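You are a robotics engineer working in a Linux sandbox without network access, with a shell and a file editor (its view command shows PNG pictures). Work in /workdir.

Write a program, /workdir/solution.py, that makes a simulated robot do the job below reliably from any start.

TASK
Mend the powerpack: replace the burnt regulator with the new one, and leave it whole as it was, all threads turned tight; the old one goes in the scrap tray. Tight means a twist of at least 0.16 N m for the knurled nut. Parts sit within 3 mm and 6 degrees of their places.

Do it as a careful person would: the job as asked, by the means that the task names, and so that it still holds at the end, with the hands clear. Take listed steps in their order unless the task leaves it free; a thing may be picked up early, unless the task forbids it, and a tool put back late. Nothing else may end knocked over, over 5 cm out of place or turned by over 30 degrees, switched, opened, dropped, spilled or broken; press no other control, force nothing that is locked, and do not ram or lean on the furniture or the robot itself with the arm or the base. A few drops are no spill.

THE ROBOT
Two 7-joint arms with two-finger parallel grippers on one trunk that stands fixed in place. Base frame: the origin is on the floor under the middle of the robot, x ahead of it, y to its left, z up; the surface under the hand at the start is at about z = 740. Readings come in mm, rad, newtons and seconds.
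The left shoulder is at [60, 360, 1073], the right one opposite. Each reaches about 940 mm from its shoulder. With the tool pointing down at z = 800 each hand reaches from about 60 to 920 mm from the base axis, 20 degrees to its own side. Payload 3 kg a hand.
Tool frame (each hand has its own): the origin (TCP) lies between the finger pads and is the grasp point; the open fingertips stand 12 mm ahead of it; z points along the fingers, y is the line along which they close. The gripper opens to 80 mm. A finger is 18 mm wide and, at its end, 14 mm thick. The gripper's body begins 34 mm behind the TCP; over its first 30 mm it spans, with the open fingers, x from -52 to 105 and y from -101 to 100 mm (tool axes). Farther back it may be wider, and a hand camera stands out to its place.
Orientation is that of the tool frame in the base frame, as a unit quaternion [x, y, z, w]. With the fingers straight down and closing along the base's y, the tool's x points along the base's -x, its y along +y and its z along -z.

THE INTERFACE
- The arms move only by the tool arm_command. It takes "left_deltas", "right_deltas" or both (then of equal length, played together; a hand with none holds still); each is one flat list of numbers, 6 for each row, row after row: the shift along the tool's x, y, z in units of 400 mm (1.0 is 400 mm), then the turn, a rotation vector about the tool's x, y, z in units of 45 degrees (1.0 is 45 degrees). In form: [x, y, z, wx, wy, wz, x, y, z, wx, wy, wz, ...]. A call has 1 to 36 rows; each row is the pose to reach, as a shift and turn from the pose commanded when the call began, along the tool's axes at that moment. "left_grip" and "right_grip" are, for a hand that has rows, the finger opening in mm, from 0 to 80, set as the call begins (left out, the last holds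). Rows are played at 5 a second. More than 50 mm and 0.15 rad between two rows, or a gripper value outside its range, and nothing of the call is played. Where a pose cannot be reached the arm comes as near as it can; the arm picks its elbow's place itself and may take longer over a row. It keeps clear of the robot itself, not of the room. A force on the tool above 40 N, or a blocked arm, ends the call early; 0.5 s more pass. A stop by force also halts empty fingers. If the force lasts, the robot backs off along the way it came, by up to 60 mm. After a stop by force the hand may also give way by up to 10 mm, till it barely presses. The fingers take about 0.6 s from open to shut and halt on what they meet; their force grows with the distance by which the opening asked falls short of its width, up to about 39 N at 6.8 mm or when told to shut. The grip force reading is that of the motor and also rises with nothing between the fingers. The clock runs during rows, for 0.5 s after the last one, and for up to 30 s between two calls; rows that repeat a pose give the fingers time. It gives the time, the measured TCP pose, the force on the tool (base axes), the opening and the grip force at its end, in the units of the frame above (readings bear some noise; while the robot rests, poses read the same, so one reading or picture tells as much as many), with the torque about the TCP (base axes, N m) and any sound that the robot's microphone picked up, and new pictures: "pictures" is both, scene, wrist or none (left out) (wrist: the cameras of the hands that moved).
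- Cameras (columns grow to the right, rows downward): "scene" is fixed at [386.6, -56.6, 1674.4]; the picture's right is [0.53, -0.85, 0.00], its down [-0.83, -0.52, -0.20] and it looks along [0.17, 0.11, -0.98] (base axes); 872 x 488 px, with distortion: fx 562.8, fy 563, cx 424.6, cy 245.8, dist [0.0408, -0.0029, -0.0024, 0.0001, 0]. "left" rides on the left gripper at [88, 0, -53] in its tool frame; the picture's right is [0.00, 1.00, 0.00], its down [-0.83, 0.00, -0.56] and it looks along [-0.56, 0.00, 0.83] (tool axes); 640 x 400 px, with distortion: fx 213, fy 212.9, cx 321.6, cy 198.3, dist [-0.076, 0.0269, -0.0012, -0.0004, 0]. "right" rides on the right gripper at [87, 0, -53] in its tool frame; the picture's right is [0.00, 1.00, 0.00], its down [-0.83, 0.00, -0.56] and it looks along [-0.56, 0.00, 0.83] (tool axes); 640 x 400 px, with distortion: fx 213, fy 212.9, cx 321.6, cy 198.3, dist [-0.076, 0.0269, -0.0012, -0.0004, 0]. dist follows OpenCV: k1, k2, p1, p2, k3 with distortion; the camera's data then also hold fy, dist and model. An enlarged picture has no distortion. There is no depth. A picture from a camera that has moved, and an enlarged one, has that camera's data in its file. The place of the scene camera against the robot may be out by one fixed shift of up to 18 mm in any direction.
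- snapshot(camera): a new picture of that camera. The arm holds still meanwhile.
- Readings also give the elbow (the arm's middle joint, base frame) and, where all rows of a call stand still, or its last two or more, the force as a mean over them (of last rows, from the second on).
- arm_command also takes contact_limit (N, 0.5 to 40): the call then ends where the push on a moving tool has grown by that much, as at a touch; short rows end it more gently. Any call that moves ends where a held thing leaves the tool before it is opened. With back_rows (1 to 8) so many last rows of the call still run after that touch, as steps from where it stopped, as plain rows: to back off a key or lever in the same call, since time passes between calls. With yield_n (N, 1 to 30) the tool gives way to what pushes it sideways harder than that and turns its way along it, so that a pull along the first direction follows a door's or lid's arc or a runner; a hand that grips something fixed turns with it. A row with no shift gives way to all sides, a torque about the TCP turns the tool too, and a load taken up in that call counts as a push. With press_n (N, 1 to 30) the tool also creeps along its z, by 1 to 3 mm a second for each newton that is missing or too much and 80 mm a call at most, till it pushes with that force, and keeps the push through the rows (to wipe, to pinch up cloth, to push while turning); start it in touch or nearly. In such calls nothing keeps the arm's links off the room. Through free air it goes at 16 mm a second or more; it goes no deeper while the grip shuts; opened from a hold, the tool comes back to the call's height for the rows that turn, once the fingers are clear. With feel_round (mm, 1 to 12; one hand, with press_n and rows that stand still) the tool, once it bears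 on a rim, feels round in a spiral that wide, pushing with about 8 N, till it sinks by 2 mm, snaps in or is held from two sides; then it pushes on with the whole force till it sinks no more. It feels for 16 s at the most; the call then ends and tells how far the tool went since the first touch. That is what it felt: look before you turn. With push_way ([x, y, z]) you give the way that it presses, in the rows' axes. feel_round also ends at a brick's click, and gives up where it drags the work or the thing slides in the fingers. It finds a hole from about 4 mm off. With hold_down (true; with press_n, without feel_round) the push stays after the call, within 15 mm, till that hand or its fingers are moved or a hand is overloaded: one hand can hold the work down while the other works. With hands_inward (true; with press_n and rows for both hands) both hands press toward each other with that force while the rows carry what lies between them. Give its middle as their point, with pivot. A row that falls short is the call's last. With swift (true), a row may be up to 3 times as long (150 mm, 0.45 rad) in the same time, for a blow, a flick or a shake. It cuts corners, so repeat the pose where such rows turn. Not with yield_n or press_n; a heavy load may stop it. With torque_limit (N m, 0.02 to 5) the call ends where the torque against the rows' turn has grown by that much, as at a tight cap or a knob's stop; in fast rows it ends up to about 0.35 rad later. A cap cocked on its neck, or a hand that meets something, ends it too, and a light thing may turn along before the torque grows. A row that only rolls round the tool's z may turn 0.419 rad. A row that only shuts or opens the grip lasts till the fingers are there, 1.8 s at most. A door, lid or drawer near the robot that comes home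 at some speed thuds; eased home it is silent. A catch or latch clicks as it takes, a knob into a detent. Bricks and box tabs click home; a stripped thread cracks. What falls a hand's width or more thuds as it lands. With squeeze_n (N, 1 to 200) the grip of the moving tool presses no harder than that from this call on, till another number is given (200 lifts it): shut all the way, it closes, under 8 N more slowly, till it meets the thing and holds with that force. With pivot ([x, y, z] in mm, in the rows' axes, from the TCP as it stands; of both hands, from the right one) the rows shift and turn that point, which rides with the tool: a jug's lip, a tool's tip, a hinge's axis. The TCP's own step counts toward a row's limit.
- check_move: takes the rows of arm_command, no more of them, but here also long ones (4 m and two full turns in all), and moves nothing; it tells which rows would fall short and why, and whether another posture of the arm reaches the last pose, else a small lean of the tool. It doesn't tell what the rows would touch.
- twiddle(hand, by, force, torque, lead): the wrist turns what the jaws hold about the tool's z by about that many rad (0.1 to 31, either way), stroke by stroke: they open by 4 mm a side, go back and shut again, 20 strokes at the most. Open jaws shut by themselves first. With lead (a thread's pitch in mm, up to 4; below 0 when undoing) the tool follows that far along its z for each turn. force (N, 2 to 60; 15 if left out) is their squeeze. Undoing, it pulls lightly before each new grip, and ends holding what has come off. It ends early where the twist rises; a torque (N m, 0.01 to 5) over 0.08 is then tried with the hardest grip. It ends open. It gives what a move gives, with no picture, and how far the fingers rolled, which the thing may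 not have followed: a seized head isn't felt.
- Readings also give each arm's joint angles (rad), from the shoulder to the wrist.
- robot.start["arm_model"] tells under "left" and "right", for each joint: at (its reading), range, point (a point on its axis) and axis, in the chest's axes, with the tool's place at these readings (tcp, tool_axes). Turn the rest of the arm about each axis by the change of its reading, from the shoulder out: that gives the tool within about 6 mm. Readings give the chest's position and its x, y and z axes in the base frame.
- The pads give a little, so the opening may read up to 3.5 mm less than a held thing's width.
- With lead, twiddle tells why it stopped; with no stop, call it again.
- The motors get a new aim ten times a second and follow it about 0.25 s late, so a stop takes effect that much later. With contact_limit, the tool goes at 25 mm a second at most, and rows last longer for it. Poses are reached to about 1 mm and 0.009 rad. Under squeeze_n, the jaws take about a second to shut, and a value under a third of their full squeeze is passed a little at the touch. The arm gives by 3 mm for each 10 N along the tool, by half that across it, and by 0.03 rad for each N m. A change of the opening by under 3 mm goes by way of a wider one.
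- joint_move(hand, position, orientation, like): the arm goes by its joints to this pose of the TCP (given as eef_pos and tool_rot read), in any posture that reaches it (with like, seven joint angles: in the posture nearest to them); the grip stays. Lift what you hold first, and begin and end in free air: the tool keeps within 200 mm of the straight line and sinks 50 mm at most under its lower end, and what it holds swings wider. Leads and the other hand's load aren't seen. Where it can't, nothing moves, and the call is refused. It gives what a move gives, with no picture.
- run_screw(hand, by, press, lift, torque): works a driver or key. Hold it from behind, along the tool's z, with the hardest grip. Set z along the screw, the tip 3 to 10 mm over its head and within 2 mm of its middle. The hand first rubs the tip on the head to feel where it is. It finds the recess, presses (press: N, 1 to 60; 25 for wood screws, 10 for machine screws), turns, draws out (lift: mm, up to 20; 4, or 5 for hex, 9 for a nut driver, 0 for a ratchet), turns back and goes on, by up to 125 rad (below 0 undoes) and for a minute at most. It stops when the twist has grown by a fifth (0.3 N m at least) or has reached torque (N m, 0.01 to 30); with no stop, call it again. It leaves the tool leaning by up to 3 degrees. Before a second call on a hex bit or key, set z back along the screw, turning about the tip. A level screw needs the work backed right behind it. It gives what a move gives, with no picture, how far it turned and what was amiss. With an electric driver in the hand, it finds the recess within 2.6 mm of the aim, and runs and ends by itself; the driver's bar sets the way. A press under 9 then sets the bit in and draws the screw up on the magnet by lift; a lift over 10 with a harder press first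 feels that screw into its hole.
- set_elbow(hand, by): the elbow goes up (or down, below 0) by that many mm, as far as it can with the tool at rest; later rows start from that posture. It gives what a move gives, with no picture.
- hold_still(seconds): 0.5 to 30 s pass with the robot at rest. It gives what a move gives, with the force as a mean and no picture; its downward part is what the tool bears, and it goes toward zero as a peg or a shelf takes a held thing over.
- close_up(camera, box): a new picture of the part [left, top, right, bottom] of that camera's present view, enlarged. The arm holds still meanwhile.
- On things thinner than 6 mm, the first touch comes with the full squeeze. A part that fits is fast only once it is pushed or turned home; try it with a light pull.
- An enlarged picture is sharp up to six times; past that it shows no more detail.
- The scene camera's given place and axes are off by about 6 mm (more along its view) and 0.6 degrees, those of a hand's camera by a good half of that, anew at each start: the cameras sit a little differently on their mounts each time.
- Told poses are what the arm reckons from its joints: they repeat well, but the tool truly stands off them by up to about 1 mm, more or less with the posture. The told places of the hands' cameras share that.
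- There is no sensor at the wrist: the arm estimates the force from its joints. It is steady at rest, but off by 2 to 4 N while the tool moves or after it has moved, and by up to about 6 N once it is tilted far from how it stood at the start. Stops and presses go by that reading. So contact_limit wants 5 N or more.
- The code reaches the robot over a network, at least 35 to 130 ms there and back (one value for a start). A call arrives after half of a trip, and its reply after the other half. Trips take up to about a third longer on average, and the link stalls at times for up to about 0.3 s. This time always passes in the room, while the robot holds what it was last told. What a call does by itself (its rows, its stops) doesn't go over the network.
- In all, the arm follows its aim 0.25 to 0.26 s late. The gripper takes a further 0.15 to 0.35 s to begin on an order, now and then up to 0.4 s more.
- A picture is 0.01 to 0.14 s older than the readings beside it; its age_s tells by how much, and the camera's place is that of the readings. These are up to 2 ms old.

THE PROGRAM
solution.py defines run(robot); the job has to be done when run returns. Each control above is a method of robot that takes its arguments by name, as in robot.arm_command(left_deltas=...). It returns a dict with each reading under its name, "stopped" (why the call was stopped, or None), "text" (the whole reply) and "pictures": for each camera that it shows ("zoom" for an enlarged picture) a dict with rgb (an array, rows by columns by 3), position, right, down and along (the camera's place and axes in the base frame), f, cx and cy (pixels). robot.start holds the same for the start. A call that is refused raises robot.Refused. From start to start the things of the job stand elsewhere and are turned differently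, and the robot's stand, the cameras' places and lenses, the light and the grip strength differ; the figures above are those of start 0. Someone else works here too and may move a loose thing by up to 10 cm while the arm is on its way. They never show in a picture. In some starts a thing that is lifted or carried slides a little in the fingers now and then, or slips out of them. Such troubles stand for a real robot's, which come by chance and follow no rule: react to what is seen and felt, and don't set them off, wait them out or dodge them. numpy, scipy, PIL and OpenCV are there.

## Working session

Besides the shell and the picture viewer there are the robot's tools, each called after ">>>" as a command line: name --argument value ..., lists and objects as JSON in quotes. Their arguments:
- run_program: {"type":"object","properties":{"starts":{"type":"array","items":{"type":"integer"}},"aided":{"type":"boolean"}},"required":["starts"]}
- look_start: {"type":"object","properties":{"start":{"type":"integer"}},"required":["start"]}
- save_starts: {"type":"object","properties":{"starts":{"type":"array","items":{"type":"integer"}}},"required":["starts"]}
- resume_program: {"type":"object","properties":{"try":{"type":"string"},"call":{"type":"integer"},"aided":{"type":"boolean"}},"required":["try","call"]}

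Start 0 reads:
clock: 0.0
left_eef_pos: [584.7, 271.9, 1102.4]
left_tool_rot: [-0.001, 1.0, 0.0, 0.0]
left_wrist_force: [0.0, 0.0, 0.0]
left_ft_torque: [0.0, 0.0, 0.0]
left_finger_gap: 79.9
left_gripper_force: 0.0
left_joint angles: [0.07, -0.07, 0.094, 2.068, 0.007, 1.141, 0.162]
left_elbow: [119.1, 348.2, 1394.0]
right_eef_pos: [442.3, -199.4, 993.3]
right_tool_rot: [-0.002, 1.0, -0.001, -0.001]
right_wrist_force: [0.0, 0.0, 0.0]
right_ft_torque: [0.0, 0.0, 0.0]
right_finger_gap: 79.9
right_gripper_force: 0.0
right_joint angles: [0.26, -0.293, 0.14, 2.604, 0.052, 0.831, 0.356]
right_elbow: [43.8, -352.0, 1399.1]
chest position: [-0.1, 0.0, 1073.1]
chest axes: [[1.0, 0.0004, 0.0], [-0.0004, 1.0, 0.0], [0.0, 0.0, 1.0]]
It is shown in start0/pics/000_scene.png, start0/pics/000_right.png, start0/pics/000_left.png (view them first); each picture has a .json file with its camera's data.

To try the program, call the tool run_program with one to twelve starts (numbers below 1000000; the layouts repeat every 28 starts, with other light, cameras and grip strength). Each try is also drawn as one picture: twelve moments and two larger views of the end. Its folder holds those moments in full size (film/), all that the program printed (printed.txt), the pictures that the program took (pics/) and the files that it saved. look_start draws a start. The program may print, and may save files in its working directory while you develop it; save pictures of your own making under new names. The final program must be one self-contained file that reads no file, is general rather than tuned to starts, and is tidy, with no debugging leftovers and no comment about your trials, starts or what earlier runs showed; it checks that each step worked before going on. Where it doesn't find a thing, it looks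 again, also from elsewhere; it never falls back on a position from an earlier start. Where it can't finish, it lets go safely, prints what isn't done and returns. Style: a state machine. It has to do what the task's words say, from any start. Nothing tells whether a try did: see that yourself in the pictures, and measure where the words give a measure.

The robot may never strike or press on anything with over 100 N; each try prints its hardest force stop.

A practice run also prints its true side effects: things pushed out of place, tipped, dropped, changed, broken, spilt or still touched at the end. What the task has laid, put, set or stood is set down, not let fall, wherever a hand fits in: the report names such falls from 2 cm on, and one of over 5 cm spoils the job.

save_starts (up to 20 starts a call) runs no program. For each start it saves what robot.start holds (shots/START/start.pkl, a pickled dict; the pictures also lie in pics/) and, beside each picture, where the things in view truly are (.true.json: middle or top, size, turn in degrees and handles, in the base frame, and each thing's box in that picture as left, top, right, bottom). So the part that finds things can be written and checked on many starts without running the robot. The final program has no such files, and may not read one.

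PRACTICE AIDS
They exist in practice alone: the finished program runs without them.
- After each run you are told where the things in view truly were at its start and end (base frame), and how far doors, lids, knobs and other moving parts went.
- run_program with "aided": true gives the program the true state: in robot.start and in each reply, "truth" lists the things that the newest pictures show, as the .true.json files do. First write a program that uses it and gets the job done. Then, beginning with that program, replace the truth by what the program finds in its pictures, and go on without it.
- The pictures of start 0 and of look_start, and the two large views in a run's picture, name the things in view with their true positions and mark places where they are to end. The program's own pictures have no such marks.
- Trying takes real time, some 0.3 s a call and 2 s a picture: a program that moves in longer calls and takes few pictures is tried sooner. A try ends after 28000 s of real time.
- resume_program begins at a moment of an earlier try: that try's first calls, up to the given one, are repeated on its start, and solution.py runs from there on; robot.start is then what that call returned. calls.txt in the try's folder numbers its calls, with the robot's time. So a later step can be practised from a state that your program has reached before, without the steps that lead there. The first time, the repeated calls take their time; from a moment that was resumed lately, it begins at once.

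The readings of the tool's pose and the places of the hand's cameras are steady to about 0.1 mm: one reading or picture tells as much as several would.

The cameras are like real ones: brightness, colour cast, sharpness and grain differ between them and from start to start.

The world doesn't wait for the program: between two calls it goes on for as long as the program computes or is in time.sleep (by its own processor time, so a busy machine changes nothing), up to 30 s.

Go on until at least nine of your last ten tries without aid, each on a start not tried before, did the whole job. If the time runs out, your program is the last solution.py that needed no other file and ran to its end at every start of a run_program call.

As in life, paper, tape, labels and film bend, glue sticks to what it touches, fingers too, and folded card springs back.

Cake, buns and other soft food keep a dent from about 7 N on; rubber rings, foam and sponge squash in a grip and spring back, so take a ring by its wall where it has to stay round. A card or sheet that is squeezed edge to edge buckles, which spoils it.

```bash
cd /workdir; ls -laR . | head -50; cat start0/pics/*.json
```

```text
.:
total 16
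drwxr-xr-x  4 agent agent 4096 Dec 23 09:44 .
drwxr-xr-x 22 root  root  4096 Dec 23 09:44 ..
drwxr-xr-x  2 agent agent 4096 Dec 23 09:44 pics
drwxr-xr-x  3 agent agent 4096 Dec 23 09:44 start0

./pics:
total 8
drwxr-xr-x 2 agent agent 4096 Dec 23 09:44 .
drwxr-xr-x 4 agent agent 4096 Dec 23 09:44 ..

./start0:
total 12
drwxr-xr-x 3 agent agent 4096 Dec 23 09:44 .
drwxr-xr-x 4 agent agent 4096 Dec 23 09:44 ..
drwxr-xr-x 2 agent agent 4096 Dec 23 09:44 pics

./start0/pics:
total 1148
drwxr-xr-x 2 agent agent   4096 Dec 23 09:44 .
drwxr-xr-x 3 agent agent   4096 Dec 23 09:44 ..
-rw-r--r-- 1 agent agent    272 Jan  1  1970 000_left.json
-rw-r--r-- 1 agent agent 270722 Jan  1  1970 000_left.png
-rw-r--r-- 1 agent agent    274 Jan  1  1970 000_right.json
-rw-r--r-- 1 agent agent 345816 Jan  1  1970 000_right.png
-rw-r--r-- 1 agent agent    275 Jan  1  1970 000_scene.json
-rw-r--r-- 1 agent agent 528488 Jan  1  1970 000_scene.png
{"position": [496.6, 271.8, 1154.0], "right": [-0.0015, 1.0, 0.0006], "down": [0.8262, 0.0009, 0.5635], "along": [0.5635, 0.0014, -0.8262], "f": 213.0, "cx": 321.6, "cy": 198.3, "fy": 212.9, "dist": [-0.076, 0.0269, -0.0012, -0.0004, 0], "model": "radial", "age_s": 0.048}{"position": [355.8, -198.9, 1046.5], "right": [-0.0035, 1.0, -0.0015], "down": [0.8269, 0.0037, 0.5623], "along": [0.5623, 0.0008, -0.8269], "f": 213.0, "cx": 321.6, "cy": 198.3, "fy": 212.9, "dist": [-0.076, 0.0269, -0.0012, -0.0004, 0], "model": "radial", "age_s": 0.049}{"position": [386.6, -56.6, 1674.4], "right": [0.5323, -0.8466, 0.0], "down": [-0.8291, -0.5213, -0.2023], "along": [0.1713, 0.1077, -0.9793], "f": 562.8, "cx": 424.6, "cy": 245.8, "fy": 563.0, "dist": [0.0408, -0.0029, -0.0024, 0.0001, 0], "model": "radial", "age_s": 0.059}
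```

View /workdir/start0/pics/000_scene.png

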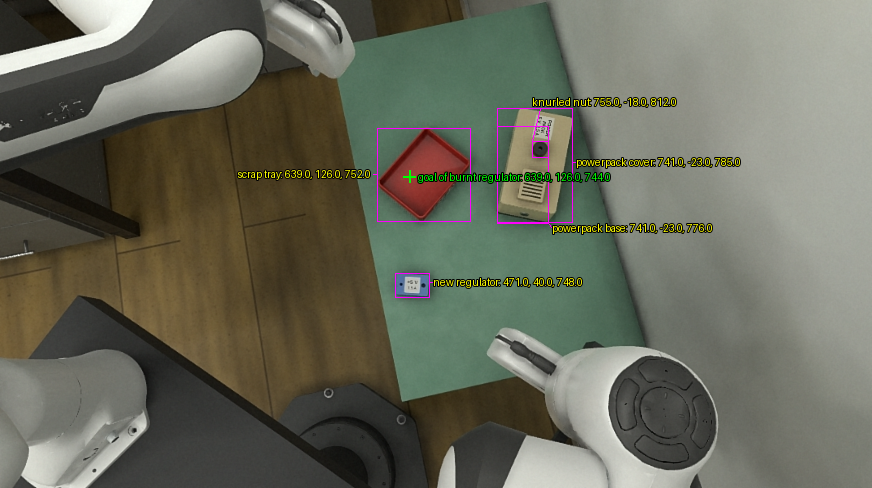

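View /workdir/start0/pics/000_right.png

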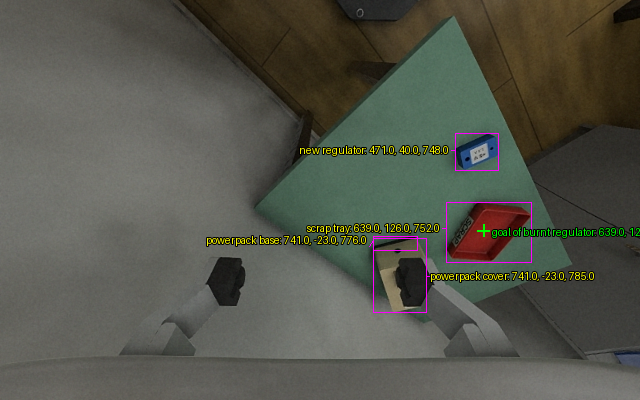

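View /workdir/start0/pics/000_left.png

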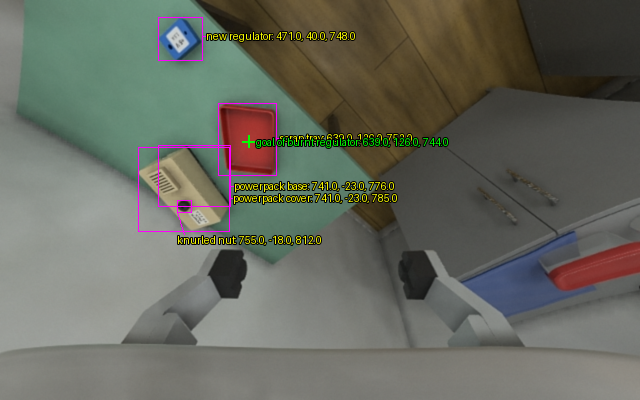

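>>> save_starts --starts '[0,1,2,3,4,5,6,7,8,9,10,11,12,13,14,15,16,17,18,19]'

```text
shots/0: start.pkl, pics/000_scene.true.json, pics/000_right.true.json, pics/000_left.true.json
shots/1: start.pkl, pics/000_scene.true.json, pics/000_right.true.json, pics/000_left.true.json
shots/2: start.pkl, pics/000_scene.true.json, pics/000_right.true.json, pics/000_left.true.json
shots/3: start.pkl, pics/000_scene.true.json, pics/000_right.true.json, pics/000_left.true.json
shots/4: start.pkl, pics/000_scene.true.json, pics/000_right.true.json, pics/000_left.true.json
shots/5: start.pkl, pics/000_scene.true.json, pics/000_right.true.json, pics/000_left.true.json
shots/6: start.pkl, pics/000_scene.true.json, pics/000_right.true.json, pics/000_left.true.json
shots/7: start.pkl, pics/000_scene.true.json, pics/000_right.true.json, pics/000_left.true.json
shots/8: start.pkl, pics/000_scene.true.json, pics/000_right.true.json, pics/000_left.true.json
shots/9: start.pkl, pics/000_scene.true.json, pics/000_right.true.json, pics/000_left.true.json
shots/10: start.pkl, pics/000_scene.true.json, pics/000_right.true.json, pics/000_left.true.json
shots/11: start.pkl, pics/000_scene.true.json, pics/000_right.true.json, pics/000_left.true.json
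shots/12: start.pkl, pics/000_scene.true.json, pics/000_right.true.json, pics/000_left.true.json
shots/13: start.pkl, pics/000_scene.true.json, pics/000_right.true.json, pics/000_left.true.json
shots/14: start.pkl, pics/000_scene.true.json, pics/000_right.true.json, pics/000_left.true.json
shots/15: start.pkl, pics/000_scene.true.json, pics/000_right.true.json, pics/000_left.true.json
shots/16: start.pkl, pics/000_scene.true.json, pics/000_right.true.json, pics/000_left.true.json
shots/17: start.pkl, pics/000_scene.true.json, pics/000_right.true.json, pics/000_left.true.json
shots/18: start.pkl, pics/000_scene.true.json, pics/000_right.true.json, pics/000_left.true.json
shots/19: start.pkl, pics/000_scene.true.json, pics/000_right.true.json, pics/000_left.true.json
```

```bash
cd /workdir; nproc; free -g; python3 -V; python3 -c "import cv2,scipy,numpy;print(cv2.__version__,scipy.__version__,numpy.__version__)"; pip list 2>/dev/null | head -50
```

```text
2
               total        used        free      shared  buff/cache   available
Mem:               3           0           3           0           0           3
Swap:              0           0           0
Python 3.13.15
4.12.0 1.16.1 2.3.5
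```

>>> save_starts --starts '[20,21,22,23,24,25,26,27]'

```text
shots/20: start.pkl, pics/000_scene.true.json, pics/000_right.true.json, pics/000_left.true.json
shots/21: start.pkl, pics/000_scene.true.json, pics/000_right.true.json, pics/000_left.true.json
shots/22: start.pkl, pics/000_scene.true.json, pics/000_right.true.json, pics/000_left.true.json
shots/23: start.pkl, pics/000_scene.true.json, pics/000_right.true.json, pics/000_left.true.json
shots/24: start.pkl, pics/000_scene.true.json, pics/000_right.true.json, pics/000_left.true.json
shots/25: start.pkl, pics/000_scene.true.json, pics/000_right.true.json, pics/000_left.true.json
shots/26: start.pkl, pics/000_scene.true.json, pics/000_right.true.json, pics/000_left.true.json
shots/27: start.pkl, pics/000_scene.true.json, pics/000_right.true.json, pics/000_left.true.json
```

```bash
cd /workdir; ls -R shots/0; cat shots/0/pics/000_scene.true.json; echo; python3 -c "
import pickle,pprint
s=pickle.load(open('shots/0/start.pkl','rb'))
for k,v in s.items():
    if k=='pictures':
        for c,p in v.items(): print(c,{a:(b.shape if hasattr(b,'shape') and b.ndim>1 else b) for a,b in p.items()})
    else: print(k, ':', v)
"
```

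```text
shots/0:
pics
start.pkl

shots/0/pics:
000_left.json
000_left.png
000_left.true.json
000_right.json
000_right.png
000_right.true.json
000_scene.json
000_scene.png
000_scene.true.json
{"time_s": 0.0, "things": [{"name": "powerpack base", "centre": [741.0, -23.0, 776.0], "size": [164.0, 88.0, 72.0], "yaw": -160.0, "tilt": 0, "foot_top_z": [740.0, 812.0], "box": [497, 126, 548, 223]}, {"name": "new regulator", "centre": [471.0, 40.0, 748.0], "size": [52.0, 34.0, 16.0], "yaw": -61.0, "tilt": 0, "foot_top_z": [740.0, 756.0], "box": [395, 273, 429, 297]}, {"name": "powerpack cover", "centre": [741.0, -23.0, 785.0], "size": [164.0, 88.0, 66.0], "yaw": -160.0, "tilt": 0, "foot_top_z": [752.0, 818.0], "box": [497, 108, 572, 222]}, {"name": "knurled nut", "centre": [755.0, -18.0, 812.0], "size": [24.0, 24.0, 15.0], "yaw": -160.0, "tilt": 0, "foot_top_z": [805.0, 820.0], "box": [532, 141, 548, 157]}, {"name": "scrap", "top": [639.0, 126.0, 744.0], "size": [124.0, 94.0], "yaw": -7.0}, {"name": "scrap tray", "centre": [639.0, 126.0, 752.0], "size": [130.0, 100.0, 25.0], "yaw": -7.0, "tilt": 0, "foot_top_z": [740.0, 765.0], "box": [377, 128, 470, 221]}]}
stopped : None
text : clock: 0.0
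left_eef_pos: [584.7, 271.9, 1102.4]
left_tool_rot: [-0.001, 1.0, 0.0, 0.0]
left_wrist_force: [0.0, 0.0, 0.0]
left_ft_torque: [0.0, 0.0, 0.0]
left_finger_gap: 79.9
left_gripper_force: 0.0
left_joint angles: [0.07, -0.07, 0.094, 2.068, 0.007, 1.141, 0.162]
left_elbow: [119.1, 348.2, 1394.0]
right_eef_pos: [442.3, -199.4, 993.3]
right_tool_rot: [-0.002, 1.0, -0.001, -0.001]
right_wrist_force: [0.0, 0.0, 0.0]
right_ft_torque: [0.0, 0.0, 0.0]
right_finger_gap: 79.9
right_gripper_force: 0.0
right_joint angles: [0.26, -0.293, 0.14, 2.604, 0.052, 0.831, 0.356]
right_elbow: [43.8, -352.0, 1399.1]
chest position: [-0.1, 0.0, 1073.1]
chest axes: [[1.0, 0.0004, 0.0], [-0.0004, 1.0, 0.0], [0.0, 0.0, 1.0]]
clock : 0.0
left_eef_pos : [584.7, 271.9, 1102.4]
left_tool_rot : [-0.001, 1.0, 0.0, 0.0]
left_wrist_force : [0.0, 0.0, 0.0]
left_ft_torque : [0.0, 0.0, 0.0]
left_finger_gap : 79.9
left_gripper_force : 0.0
left_joint angles : [0.07, -0.07, 0.094, 2.068, 0.007, 1.141, 0.162]
left_elbow : [119.1, 348.2, 1394.0]
right_eef_pos : [442.3, -199.4, 993.3]
right_tool_rot : [-0.002, 1.0, -0.001, -0.001]
right_wrist_force : [0.0, 0.0, 0.0]
right_ft_torque : [0.0, 0.0, 0.0]
right_finger_gap : 79.9
right_gripper_force : 0.0
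right_joint angles : [0.26, -0.293, 0.14, 2.604, 0.052, 0.831, 0.356]
right_elbow : [43.8, -352.0, 1399.1]
chest position : [-0.1, 0.0, 1073.1]
chest axes : [[1.0, 0.0004, 0.0], [-0.0004, 1.0, 0.0], [0.0, 0.0, 1.0]]
scene {'position': array([ 386.6,  -56.6, 1674.4]), 'right': array([ 0.5323, -0.8466,  0.    ]), 'down': array([-0.8291, -0.5213, -0.2023]), 'along': array([ 0.1713,  0.1077, -0.9793]), 'f': 562.8, 'cx': 424.6, 'cy': 245.8, 'fy': 563.0, 'dist': array([ 0.0408, -0.0029, -0.0024,  0.0001,  0.    ]), 'model': 'radial', 'age_s': 0.059, 'rgb': (488, 872, 3)}
right {'position': array([ 355.8, -198.9, 1046.5]), 'right': array([-0.0035,  1.    , -0.0015]), 'down': array([0.8269, 0.0037, 0.5623]), 'along': array([ 5.623e-01,  8.000e-04, -8.269e-01]), 'f': 213.0, 'cx': 321.6, 'cy': 198.3, 'fy': 212.9, 'dist': array([-0.076 ,  0.0269, -0.0012, -0.0004,  0.    ]), 'model': 'radial', 'age_s': 0.049, 'rgb': (400, 640, 3)}
left {'position': array([ 496.6,  271.8, 1154. ]), 'right': array([-1.5e-03,  1.0e+00,  6.0e-04]), 'down': array([0.8262, 0.0009, 0.5635]), 'along': array([ 0.5635,  0.0014, -0.8262]), 'f': 213.0, 'cx': 321.6, 'cy': 198.3, 'fy': 212.9, 'dist': array([-0.076 ,  0.0269, -0.0012, -0.0004,  0.    ]), 'model': 'radial', 'age_s': 0.048, 'rgb': (400, 640, 3)}
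arm_model : {'left': {'at': [0.06981, -0.06912, 0.09477, 2.06856, 0.00681, 1.14127, 0.16214], 'range': [[-2.86234, 2.86234], [-1.72788, 1.72788], [-2.86234, 2.86234], [0.10472, 3.03687], [-2.86234, 2.86234], [-0.57596, 3.12414], [-3.64774, 2.07694]], 'point': [[60.0, 360.0, 0.0], [60.0, 360.0, 0.0], [38.2, 361.5, 315.2], [119.4, 348.0, 320.9], [497.9, 285.8, 236.2], [497.9, 285.8, 236.2], [584.8, 271.7, 129.2]], 'axis': [[0.0, 0.0, -1.0], [0.0698, 0.9976, 0.0], [0.0688, -0.0048, -0.9976], [0.1637, 0.9865, 0.0065], [-0.8975, 0.1461, 0.416], [0.1609, 0.987, 0.0003], [-0.0005, -0.0002, 1.0]], 'slides': [False, False, False, False, False, False, False], 'tcp': [584.8, 271.7, 29.2], 'tool_axes': [[-1.0, -0.0005, -0.0005], [-0.0005, 1.0, 0.0002], [0.0005, 0.0002, -1.0]]}, 'right': {'at': [0.26058, -0.29409, 0.13893, 2.60473, 0.05271, 0.8306, 0.3557], 'range': [[-2.86234, 2.86234], [-1.72788, 1.72788], [-2.86234, 2.86234], [0.10472, 3.03687], [-2.86234, 2.86234], [-0.57596, 3.12414], [-3.64774, 2.07694]], 'point': [[60.0, -360.0, 0.0], [60.0, -360.0, 0.0], [-28.5, -383.6, 302.4], [44.1, -352.4, 326.1], [360.0, -229.9, 127.4], [360.0, -229.9, 127.4], [442.3, -199.2, 20.3]], 'axis': [[0.0, 0.0, 1.0], [-0.2576, 0.9662, 0.0], [-0.2801, -0.0747, 0.9571], [-0.3832, 0.9228, -0.0401], [0.6909, 0.2575, -0.6756], [-0.3504, 0.9366, -0.0013], [-0.001, -0.0018, -1.0]], 'slides': [False, False, False, False, False, False, False], 'tcp': [442.2, -199.4, -79.7], 'tool_axes': [[-1.0, -0.0023, 0.001], [-0.0023, 1.0, -0.0018], [-0.001, -0.0018, -1.0]]}}
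```

```bash
cd /workdir; mkdir -p view; python3 -c "
import pickle,json,numpy as np,cv2
ims=[]
for i in range(28):
    s=pickle.load(open(f'shots/{i}/start.pkl','rb'))
    t={}
    for c in ['scene','left','right']:
        for x in json.load(open(f'shots/{i}/pics/000_{c}.true.json'))['things']: t.setdefault(x['name'],x)
    print(i,'L',s['left_eef_pos'],'R',s['right_eef_pos'],'cam',s['pictures']['scene']['position'],s['pictures']['scene']['f'], s['pictures']['left']['f'],s['pictures']['scene']['rgb'].shape)
    for n,x in t.items(): print('    ',n,x.get('centre',x.get('top')),x['size'],x['yaw'],x.get('foot_top_z'))
    im=s['pictures']['scene']['rgb'].copy()
    im=cv2.resize(im,(654,366))
    cv2.putText(im,str(i),(5,25),0,1,(255,255,0),2)
    ims.append(im)
for k in range(0,28,9):
    g=ims[k:k+9]
    while len(g)<9:g.append(np.zeros_like(ims[0]))
    cv2.imwrite(f'view/sc{k}.png',np.vstack([np.hstack(g[j:j+3]) for j in range(0,9,3)])[...,::-1])
"
```

```text
0 L [584.7, 271.9, 1102.4] R [442.3, -199.4, 993.3] cam [ 386.6  -56.6 1674.4] 562.8 213.0 (488, 872, 3)
     powerpack base [741.0, -23.0, 776.0] [164.0, 88.0, 72.0] -160.0 [740.0, 812.0]
     new regulator [471.0, 40.0, 748.0] [52.0, 34.0, 16.0] -61.0 [740.0, 756.0]
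     powerpack cover [741.0, -23.0, 785.0] [164.0, 88.0, 66.0] -160.0 [752.0, 818.0]
     knurled nut [755.0, -18.0, 812.0] [24.0, 24.0, 15.0] -160.0 [805.0, 820.0]
     scrap [639.0, 126.0, 744.0] [124.0, 94.0] -7.0 None
     scrap tray [639.0, 126.0, 752.0] [130.0, 100.0, 25.0] -7.0 [740.0, 765.0]
1 L [466.5, 239.5, 1060.0] R [429.9, -225.2, 1034.5] cam [ 515.5  -61.9 1681.8] 530.3 213.0 (488, 872, 3)
     powerpack base [638.0, -39.0, 776.0] [164.0, 88.0, 72.0] -177.0 [740.0, 812.0]
     new regulator [394.0, 18.0, 748.0] [52.0, 34.0, 16.0] -143.0 [740.0, 756.0]
     powerpack cover [638.0, -39.0, 785.0] [164.0, 88.0, 66.0] -177.0 [752.0, 818.0]
     knurled nut [652.0, -38.0, 812.0] [24.0, 24.0, 15.0] -177.0 [805.0, 820.0]
     scrap [503.0, 105.0, 744.0] [124.0, 94.0] -131.0 None
     scrap tray [503.0, 105.0, 752.0] [130.0, 100.0, 25.0] -131.0 [740.0, 765.0]
2 L [561.5, 172.7, 1051.1] R [586.7, -193.5, 1091.8] cam [ 500.1  -28.6 1720.2] 488.2 213.0 (488, 872, 3)
     powerpack base [715.0, -18.0, 776.0] [164.0, 88.0, 72.0] -141.0 [740.0, 812.0]
     new regulator [542.0, -29.0, 748.0] [52.0, 34.0, 16.0] -128.0 [740.0, 756.0]
     powerpack cover [715.0, -18.0, 785.0] [164.0, 88.0, 66.0] -141.0 [752.0, 818.0]
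     knurled nut [726.0, -9.0, 812.0] [24.0, 24.0, 15.0] -141.0 [805.0, 820.0]
     scrap [859.0, 124.0, 744.0] [124.0, 94.0] -135.0 None
     scrap tray [859.0, 124.0, 752.0] [130.0, 100.0, 25.0] -135.0 [740.0, 765.0]
3 L [406.5, -56.9, 1080.6] R [452.3, -465.5, 1095.1] cam [ 125.3 -520.4 1663.8] 651.1 213.0 (488, 872, 3)
     powerpack base [521.0, -556.0, 776.0] [164.0, 88.0, 72.0] -171.0 [740.0, 812.0]
     new regulator [329.0, -490.0, 748.0] [52.0, 34.0, 16.0] 130.0 [740.0, 756.0]
     powerpack cover [521.0, -556.0, 785.0] [164.0, 88.0, 66.0] -171.0 [752.0, 818.0]
     knurled nut [535.0, -554.0, 812.0] [24.0, 24.0, 15.0] -171.0 [805.0, 820.0]
     scrap [527.0, -393.0, 744.0] [124.0, 94.0] -33.0 None
     scrap tray [527.0, -393.0, 752.0] [130.0, 100.0, 25.0] -33.0 [740.0, 765.0]
4 L [490.5, 206.5, 1071.0] R [430.8, -224.3, 1100.8] cam [ 330.1  -79.8 1631.2] 570.4 213.0 (488, 872, 3)
     powerpack base [697.0, -63.0, 776.0] [164.0, 88.0, 72.0] -93.0 [740.0, 812.0]
     new regulator [538.0, -124.0, 748.0] [52.0, 34.0, 16.0] 80.0 [740.0, 756.0]
     powerpack cover [697.0, -63.0, 785.0] [164.0, 88.0, 66.0] -93.0 [752.0, 818.0]
     knurled nut [697.0, -49.0, 812.0] [24.0, 24.0, 15.0] -93.0 [805.0, 820.0]
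     scrap [626.0, 108.0, 744.0] [124.0, 94.0] 30.0 None
     scrap tray [626.0, 108.0, 752.0] [130.0, 100.0, 25.0] 30.0 [740.0, 765.0]
5 L [542.5, 189.9, 1097.9] R [518.0, -313.4, 1050.8] cam [5.467e+02 5.000e-01 1.731e+03] 576.7 213.0 (488, 872, 3)
     powerpack base [729.0, -59.0, 776.0] [164.0, 88.0, 72.0] -150.0 [740.0, 812.0]
     new regulator [596.0, -151.0, 748.0] [52.0, 34.0, 16.0] -89.0 [740.0, 756.0]
     powerpack cover [729.0, -59.0, 785.0] [164.0, 88.0, 66.0] -150.0 [752.0, 818.0]
     knurled nut [741.0, -52.0, 812.0] [24.0, 24.0, 15.0] -150.0 [805.0, 820.0]
     scrap [859.0, 124.0, 744.0] [124.0, 94.0] -135.0 None
6 L [611.3, 222.5, 1011.2] R [520.9, -211.5, 1056.0] cam [ 503.7   58.3 1711.1] 651.1 213.0 (488, 872, 3)
     powerpack base [650.0, 20.0, 776.0] [164.0, 88.0, 72.0] -110.0 [740.0, 812.0]
     new regulator [676.0, -220.0, 748.0] [52.0, 34.0, 16.0] -114.0 [740.0, 756.0]
     powerpack cover [650.0, 20.0, 785.0] [164.0, 88.0, 66.0] -110.0 [752.0, 818.0]
     knurled nut [655.0, 33.0, 812.0] [24.0, 24.0, 15.0] -110.0 [805.0, 820.0]
     scrap [859.0, 124.0, 744.0] [124.0, 94.0] -135.0 None
     scrap tray [859.0, 124.0, 752.0] [130.0, 100.0, 25.0] -135.0 [740.0, 765.0]
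7 L [510.6, 191.3, 1094.5] R [460.6, -154.7, 1020.7] cam [ 817.3  219.9 1642.1] 492.1 213.0 (488, 872, 3)
     powerpack base [571.0, 15.0, 776.0] [164.0, 88.0, 72.0] -122.0 [740.0, 812.0]
     new regulator [654.0, -96.0, 748.0] [52.0, 34.0, 16.0] 14.0 [740.0, 756.0]
     powerpack cover [571.0, 15.0, 785.0] [164.0, 88.0, 66.0] -122.0 [752.0, 818.0]
     knurled nut [578.0, 27.0, 812.0] [24.0, 24.0, 15.0] -122.0 [805.0, 820.0]
     scrap [753.0, 230.0, 744.0] [124.0, 94.0] -135.0 None
     scrap tray [753.0, 230.0, 752.0] [130.0, 100.0, 25.0] -135.0 [740.0, 765.0]
8 L [665.3, 129.6, 994.4] R [431.6, -221.4, 1051.6] cam [ 420.2 -128.1 1653.1] 651.1 213.0 (488, 872, 3)
     powerpack base [624.0, -116.0, 776.0] [164.0, 88.0, 72.0] -130.0 [740.0, 812.0]
     new regulator [440.0, -28.0, 748.0] [52.0, 34.0, 16.0] 142.0 [740.0, 756.0]
     powerpack cover [624.0, -116.0, 785.0] [164.0, 88.0, 66.0] -130.0 [752.0, 818.0]
     knurled nut [633.0, -105.0, 812.0] [24.0, 24.0, 15.0] -130.0 [805.0, 820.0]
     scrap [564.0, 56.0, 744.0] [124.0, 94.0] -44.0 None
     scrap tray [564.0, 56.0, 752.0] [130.0, 100.0, 25.0] -44.0 [740.0, 765.0]
9 L [405.7, -65.6, 1063.6] R [358.7, -392.8, 1097.2] cam [ 528.1 -183.9 1729.7] 651.1 213.0 (488, 872, 3)
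     powerpack base [483.0, -459.0, 776.0] [164.0, 88.0, 72.0] 139.0 [740.0, 812.0]
     new regulator [402.0, -331.0, 748.0] [52.0, 34.0, 16.0] -24.0 [740.0, 756.0]
     powerpack cover [483.0, -459.0, 785.0] [164.0, 88.0, 66.0] 139.0 [752.0, 818.0]
     knurled nut [494.0, -469.0, 812.0] [24.0, 24.0, 15.0] 139.0 [805.0, 820.0]
     scrap [745.0, -420.0, 744.0] [124.0, 94.0] 180.0 None
10 L [476.6, 204.2, 1008.9] R [577.4, -238.7, 1069.3] cam [ 547.4  106.5 1740. ] 651.1 213.0 (488, 872, 3)
     powerpack base [666.0, -50.0, 776.0] [164.0, 88.0, 72.0] -78.0 [740.0, 812.0]
     new regulator [586.0, -196.0, 748.0] [52.0, 34.0, 16.0] 132.0 [740.0, 756.0]
     powerpack cover [666.0, -49.0, 785.0] [164.0, 88.0, 66.0] -78.0 [752.0, 818.0]
     knurled nut [663.0, -36.0, 812.0] [24.0, 24.0, 15.0] -78.0 [805.0, 820.0]
     scrap [824.0, 159.0, 744.0] [124.0, 94.0] -135.0 None
     scrap tray [824.0, 159.0, 752.0] [130.0, 100.0, 25.0] -135.0 [740.0, 765.0]
11 L [568.9, 337.1, 1017.7] R [542.0, -187.2, 998.6] cam [ 711.4  197.2 1714.1] 651.1 213.0 (488, 872, 3)
     powerpack base [639.0, 8.0, 776.0] [164.0, 88.0, 72.0] -127.0 [740.0, 812.0]
     new regulator [780.0, 55.0, 748.0] [52.0, 34.0, 16.0] 125.0 [740.0, 756.0]
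     powerpack cover [639.0, 8.0, 785.0] [164.0, 88.0, 66.0] -127.0 [752.0, 818.0]
     knurled nut [647.0, 20.0, 812.0] [24.0, 24.0, 15.0] -127.0 [805.0, 820.0]
     scrap [859.0, 124.0, 744.0] [124.0, 94.0] -135.0 None
12 L [596.1, 317.5, 1081.7] R [544.0, -165.4, 1055.5] cam [ 326.1   76.5 1645.2] 538.1 213.0 (488, 872, 3)
     powerpack base [703.0, -6.0, 776.0] [164.0, 88.0, 72.0] -140.0 [740.0, 812.0]
     new regulator [579.0, 14.0, 748.0] [52.0, 34.0, 16.0] -2.0 [740.0, 756.0]
     powerpack cover [703.0, -6.0, 785.0] [164.0, 88.0, 66.0] -140.0 [752.0, 818.0]
     knurled nut [714.0, 3.0, 812.0] [24.0, 24.0, 15.0] -140.0 [805.0, 820.0]
     scrap [824.0, 159.0, 744.0] [124.0, 94.0] -135.0 None
     scrap tray [824.0, 159.0, 752.0] [130.0, 100.0, 25.0] -135.0 [740.0, 765.0]
13 L [488.6, 159.4, 1002.0] R [511.1, -263.7, 1052.6] cam [ 375.4   12.  1677.6] 428.9 213.0 (488, 872, 3)
     powerpack base [629.0, -95.0, 776.0] [164.0, 88.0, 72.0] -95.0 [740.0, 812.0]
     new regulator [475.0, 11.0, 748.0] [52.0, 34.0, 16.0] 175.0 [740.0, 756.0]
     powerpack cover [629.0, -95.0, 785.0] [164.0, 88.0, 66.0] -95.0 [752.0, 818.0]
     knurled nut [630.0, -81.0, 812.0] [24.0, 24.0, 15.0] -95.0 [805.0, 820.0]
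     scrap [737.0, 113.0, 744.0] [124.0, 94.0] -3.0 None
     scrap tray [737.0, 113.0, 752.0] [130.0, 100.0, 25.0] -3.0 [740.0, 765.0]
14 L [633.7, 181.3, 1101.6] R [419.9, -242.8, 1068.8] cam [ 592.   -27.3 1726.9] 578.6 213.0 (488, 872, 3)
     powerpack base [656.0, -43.0, 776.0] [164.0, 88.0, 72.0] -83.0 [740.0, 812.0]
     new regulator [474.0, -26.0, 748.0] [52.0, 34.0, 16.0] 139.0 [740.0, 756.0]
     powerpack cover [656.0, -43.0, 785.0] [164.0, 88.0, 66.0] -83.0 [752.0, 818.0]
     knurled nut [654.0, -29.0, 812.0] [24.0, 24.0, 15.0] -83.0 [805.0, 820.0]
     scrap [788.0, 194.0, 744.0] [124.0, 94.0] -135.0 None
     scrap tray [788.0, 194.0, 752.0] [130.0, 100.0, 25.0] -135.0 [740.0, 765.0]
15 L [546.3, 229.8, 1083.7] R [474.8, -210.8, 1011.3] cam [ 473.3   25.4 1689.1] 549.8 213.0 (488, 872, 3)
     powerpack base [703.0, -92.0, 776.0] [164.0, 88.0, 72.0] -150.0 [740.0, 812.0]
     new regulator [608.0, -14.0, 748.0] [52.0, 34.0, 16.0] -167.0 [740.0, 756.0]
     powerpack cover [703.0, -92.0, 785.0] [164.0, 88.0, 66.0] -150.0 [752.0, 818.0]
     knurled nut [715.0, -85.0, 812.0] [24.0, 24.0, 15.0] -150.0 [805.0, 820.0]
     scrap [824.0, 159.0, 744.0] [124.0, 94.0] -135.0 None
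     scrap tray [824.0, 159.0, 752.0] [130.0, 100.0, 25.0] -135.0 [740.0, 765.0]
16 L [490.7, 188.5, 1037.6] R [578.7, -286.4, 1025.6] cam [ 725.   178.6 1674.3] 618.7 213.0 (488, 872, 3)
     powerpack base [752.0, -119.0, 776.0] [164.0, 88.0, 72.0] -148.0 [740.0, 812.0]
     new regulator [662.0, 55.0, 748.0] [52.0, 34.0, 16.0] 88.0 [740.0, 756.0]
     powerpack cover [752.0, -119.0, 785.0] [164.0, 88.0, 66.0] -148.0 [752.0, 818.0]
     knurled nut [764.0, -111.0, 812.0] [24.0, 24.0, 15.0] -148.0 [805.0, 820.0]
     scrap [824.0, 159.0, 744.0] [124.0, 94.0] -135.0 None
     scrap tray [824.0, 159.0, 752.0] [130.0, 100.0, 25.0] -135.0 [740.0, 765.0]
17 L [485.3, 297.7, 1082.7] R [649.7, -216.1, 1067.9] cam [ 581.6  -67.7 1720.8] 651.1 213.0 (488, 872, 3)
     powerpack base [685.0, 39.0, 776.0] [164.0, 88.0, 72.0] -174.0 [740.0, 812.0]
     new regulator [603.0, -107.0, 748.0] [52.0, 34.0, 16.0] 71.0 [740.0, 756.0]
     powerpack cover [685.0, 39.0, 785.0] [164.0, 88.0, 66.0] -174.0 [752.0, 818.0]
     knurled nut [699.0, 40.0, 812.0] [24.0, 24.0, 15.0] -174.0 [805.0, 820.0]
     scrap [824.0, 159.0, 744.0] [124.0, 94.0] -135.0 None
18 L [671.1, 115.9, 1058.1] R [460.1, -266.9, 1092.7] cam [ 681.9  -79.  1654. ] 605.8 213.0 (488, 872, 3)
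     powerpack base [659.0, -173.0, 776.0] [164.0, 88.0, 72.0] -140.0 [740.0, 812.0]
     new regulator [534.0, -110.0, 748.0] [52.0, 34.0, 16.0] 45.0 [740.0, 756.0]
     powerpack cover [659.0, -173.0, 785.0] [164.0, 88.0, 66.0] -140.0 [752.0, 818.0]
     knurled nut [670.0, -165.0, 812.0] [24.0, 24.0, 15.0] -140.0 [805.0, 820.0]
     scrap [697.0, 76.0, 744.0] [124.0, 94.0] -147.0 None
     scrap tray [697.0, 76.0, 752.0] [130.0, 100.0, 25.0] -147.0 [740.0, 765.0]
19 L [508.9, 219.6, 1061.9] R [495.2, -219.2, 1002.9] cam [ 430.3 -108.9 1676.8] 651.1 213.0 (488, 872, 3)
     powerpack base [704.0, -3.0, 776.0] [164.0, 88.0, 72.0] -103.0 [740.0, 812.0]
     new regulator [676.0, -197.0, 748.0] [52.0, 34.0, 16.0] -64.0 [740.0, 756.0]
     powerpack cover [704.0, -3.0, 785.0] [164.0, 88.0, 66.0] -103.0 [752.0, 818.0]
     knurled nut [707.0, 11.0, 812.0] [24.0, 24.0, 15.0] -103.0 [805.0, 820.0]
     scrap [824.0, 159.0, 744.0] [124.0, 94.0] -135.0 None
     scrap tray [824.0, 159.0, 752.0] [130.0, 100.0, 25.0] -135.0 [740.0, 765.0]
20 L [651.5, 239.6, 1019.9] R [454.1, -170.5, 1058.0] cam [ 324.5  199.4 1603.5] 651.1 213.0 (488, 872, 3)
     powerpack base [667.0, -27.0, 776.0] [164.0, 88.0, 72.0] -98.0 [740.0, 812.0]
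     new regulator [539.0, -159.0, 748.0] [52.0, 34.0, 16.0] -167.0 [740.0, 756.0]
     powerpack cover [667.0, -27.0, 785.0] [164.0, 88.0, 66.0] -98.0 [752.0, 818.0]
     knurled nut [669.0, -13.0, 812.0] [24.0, 24.0, 15.0] -98.0 [805.0, 820.0]
     scrap [551.0, 80.0, 744.0] [124.0, 94.0] 44.0 None
     scrap tray [551.0, 80.0, 752.0] [130.0, 100.0, 25.0] 44.0 [740.0, 765.0]
21 L [639.9, 185.6, 994.5] R [489.6, -191.2, 1062.1] cam [ 675.5  147.5 1713.2] 515.0 213.0 (488, 872, 3)
     powerpack base [721.0, -31.0, 776.0] [164.0, 88.0, 72.0] -134.0 [740.0, 812.0]
     new regulator [528.0, -70.0, 748.0] [52.0, 34.0, 16.0] -10.0 [740.0, 756.0]
     powerpack cover [721.0, -31.0, 785.0] [164.0, 88.0, 66.0] -134.0 [752.0, 818.0]
     knurled nut [730.0, -21.0, 812.0] [24.0, 24.0, 15.0] -134.0 [805.0, 820.0]
     scrap [824.0, 159.0, 744.0] [124.0, 94.0] -135.0 None
     scrap tray [824.0, 159.0, 752.0] [130.0, 100.0, 25.0] -135.0 [740.0, 765.0]
22 L [508.3, 155.0, 1041.8] R [504.1, -272.5, 1073.2] cam [ 778.8   94.5 1667.8] 510.6 213.0 (488, 872, 3)
     powerpack base [625.0, -77.0, 776.0] [164.0, 88.0, 72.0] -99.0 [740.0, 812.0]
     new regulator [625.0, -261.0, 748.0] [52.0, 34.0, 16.0] 144.0 [740.0, 756.0]
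     powerpack cover [625.0, -77.0, 785.0] [164.0, 88.0, 66.0] -99.0 [752.0, 818.0]
     knurled nut [627.0, -63.0, 812.0] [24.0, 24.0, 15.0] -99.0 [805.0, 820.0]
     scrap [764.0, 83.0, 744.0] [124.0, 94.0] -120.0 None
     scrap tray [764.0, 83.0, 752.0] [130.0, 100.0, 25.0] -120.0 [740.0, 765.0]
23 L [463.6, 242.0, 1037.8] R [642.7, -173.6, 1086.9] cam [ 910.5  116.2 1651.9] 518.3 213.0 (488, 872, 3)
     powerpack base [649.0, 53.0, 776.0] [164.0, 88.0, 72.0] -151.0 [740.0, 812.0]
     new regulator [707.0, -176.0, 748.0] [52.0, 34.0, 16.0] -151.0 [740.0, 756.0]
     powerpack cover [649.0, 53.0, 785.0] [164.0, 88.0, 66.0] -151.0 [752.0, 818.0]
     knurled nut [661.0, 60.0, 812.0] [24.0, 24.0, 15.0] -151.0 [805.0, 820.0]
     scrap [824.0, 159.0, 744.0] [124.0, 94.0] -135.0 None
24 L [548.9, 211.1, 1031.5] R [413.7, -252.9, 1034.5] cam [ 436.3   59.1 1733.4] 651.1 213.0 (488, 872, 3)
     powerpack base [661.0, -102.0, 776.0] [164.0, 88.0, 72.0] -143.0 [740.0, 812.0]
     new regulator [594.0, 120.0, 748.0] [52.0, 34.0, 16.0] -56.0 [740.0, 756.0]
     powerpack cover [661.0, -102.0, 785.0] [164.0, 88.0, 66.0] -143.0 [752.0, 818.0]
     knurled nut [672.0, -93.0, 812.0] [24.0, 24.0, 15.0] -143.0 [805.0, 820.0]
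     scrap [767.0, 67.0, 744.0] [124.0, 94.0] -73.0 None
     scrap tray [767.0, 67.0, 752.0] [130.0, 100.0, 25.0] -73.0 [740.0, 765.0]
25 L [454.1, 267.7, 1036.7] R [435.8, -213.9, 1019.2] cam [ 293.8  -14.4 1722.1] 457.5 213.0 (488, 872, 3)
     powerpack base [663.0, 24.0, 776.0] [164.0, 88.0, 72.0] -102.0 [740.0, 812.0]
     new regulator [449.0, -106.0, 748.0] [52.0, 34.0, 16.0] -93.0 [740.0, 756.0]
     powerpack cover [663.0, 24.0, 785.0] [164.0, 88.0, 66.0] -102.0 [752.0, 818.0]
     knurled nut [666.0, 37.0, 812.0] [24.0, 24.0, 15.0] -102.0 [805.0, 820.0]
     scrap [753.0, 230.0, 744.0] [124.0, 94.0] -135.0 None
     scrap tray [753.0, 230.0, 752.0] [130.0, 100.0, 25.0] -135.0 [740.0, 765.0]
26 L [480.6, 193.1, 1090.6] R [441.7, -280.1, 1095.1] cam [ 630.7  230.3 1739.6] 651.1 213.0 (488, 872, 3)
     powerpack base [739.0, -51.0, 776.0] [164.0, 88.0, 72.0] -73.0 [740.0, 812.0]
     new regulator [591.0, -200.0, 748.0] [52.0, 34.0, 16.0] 120.0 [740.0, 756.0]
     powerpack cover [739.0, -51.0, 785.0] [164.0, 88.0, 66.0] -73.0 [752.0, 818.0]
     knurled nut [735.0, -38.0, 812.0] [24.0, 24.0, 15.0] -73.0 [805.0, 820.0]
     scrap [894.0, 88.0, 744.0] [124.0, 94.0] -135.0 None
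27 L [585.5, 246.7, 1013.3] R [426.4, -233.2, 1024.5] cam [ 483.3 -188.7 1686.6] 651.1 213.0 (488, 872, 3)
     powerpack base [786.0, -70.0, 776.0] [164.0, 88.0, 72.0] -151.0 [740.0, 812.0]
     new regulator [579.0, 35.0, 748.0] [52.0, 34.0, 16.0] -163.0 [740.0, 756.0]
     powerpack cover [786.0, -70.0, 785.0] [164.0, 88.0, 66.0] -151.0 [752.0, 818.0]
     knurled nut [798.0, -63.0, 812.0] [24.0, 24.0, 15.0] -151.0 [805.0, 820.0]
     scrap [824.0, 159.0, 744.0] [124.0, 94.0] -135.0 None
     scrap tray [824.0, 159.0, 752.0] [130.0, 100.0, 25.0] -135.0 [740.0, 765.0]
```

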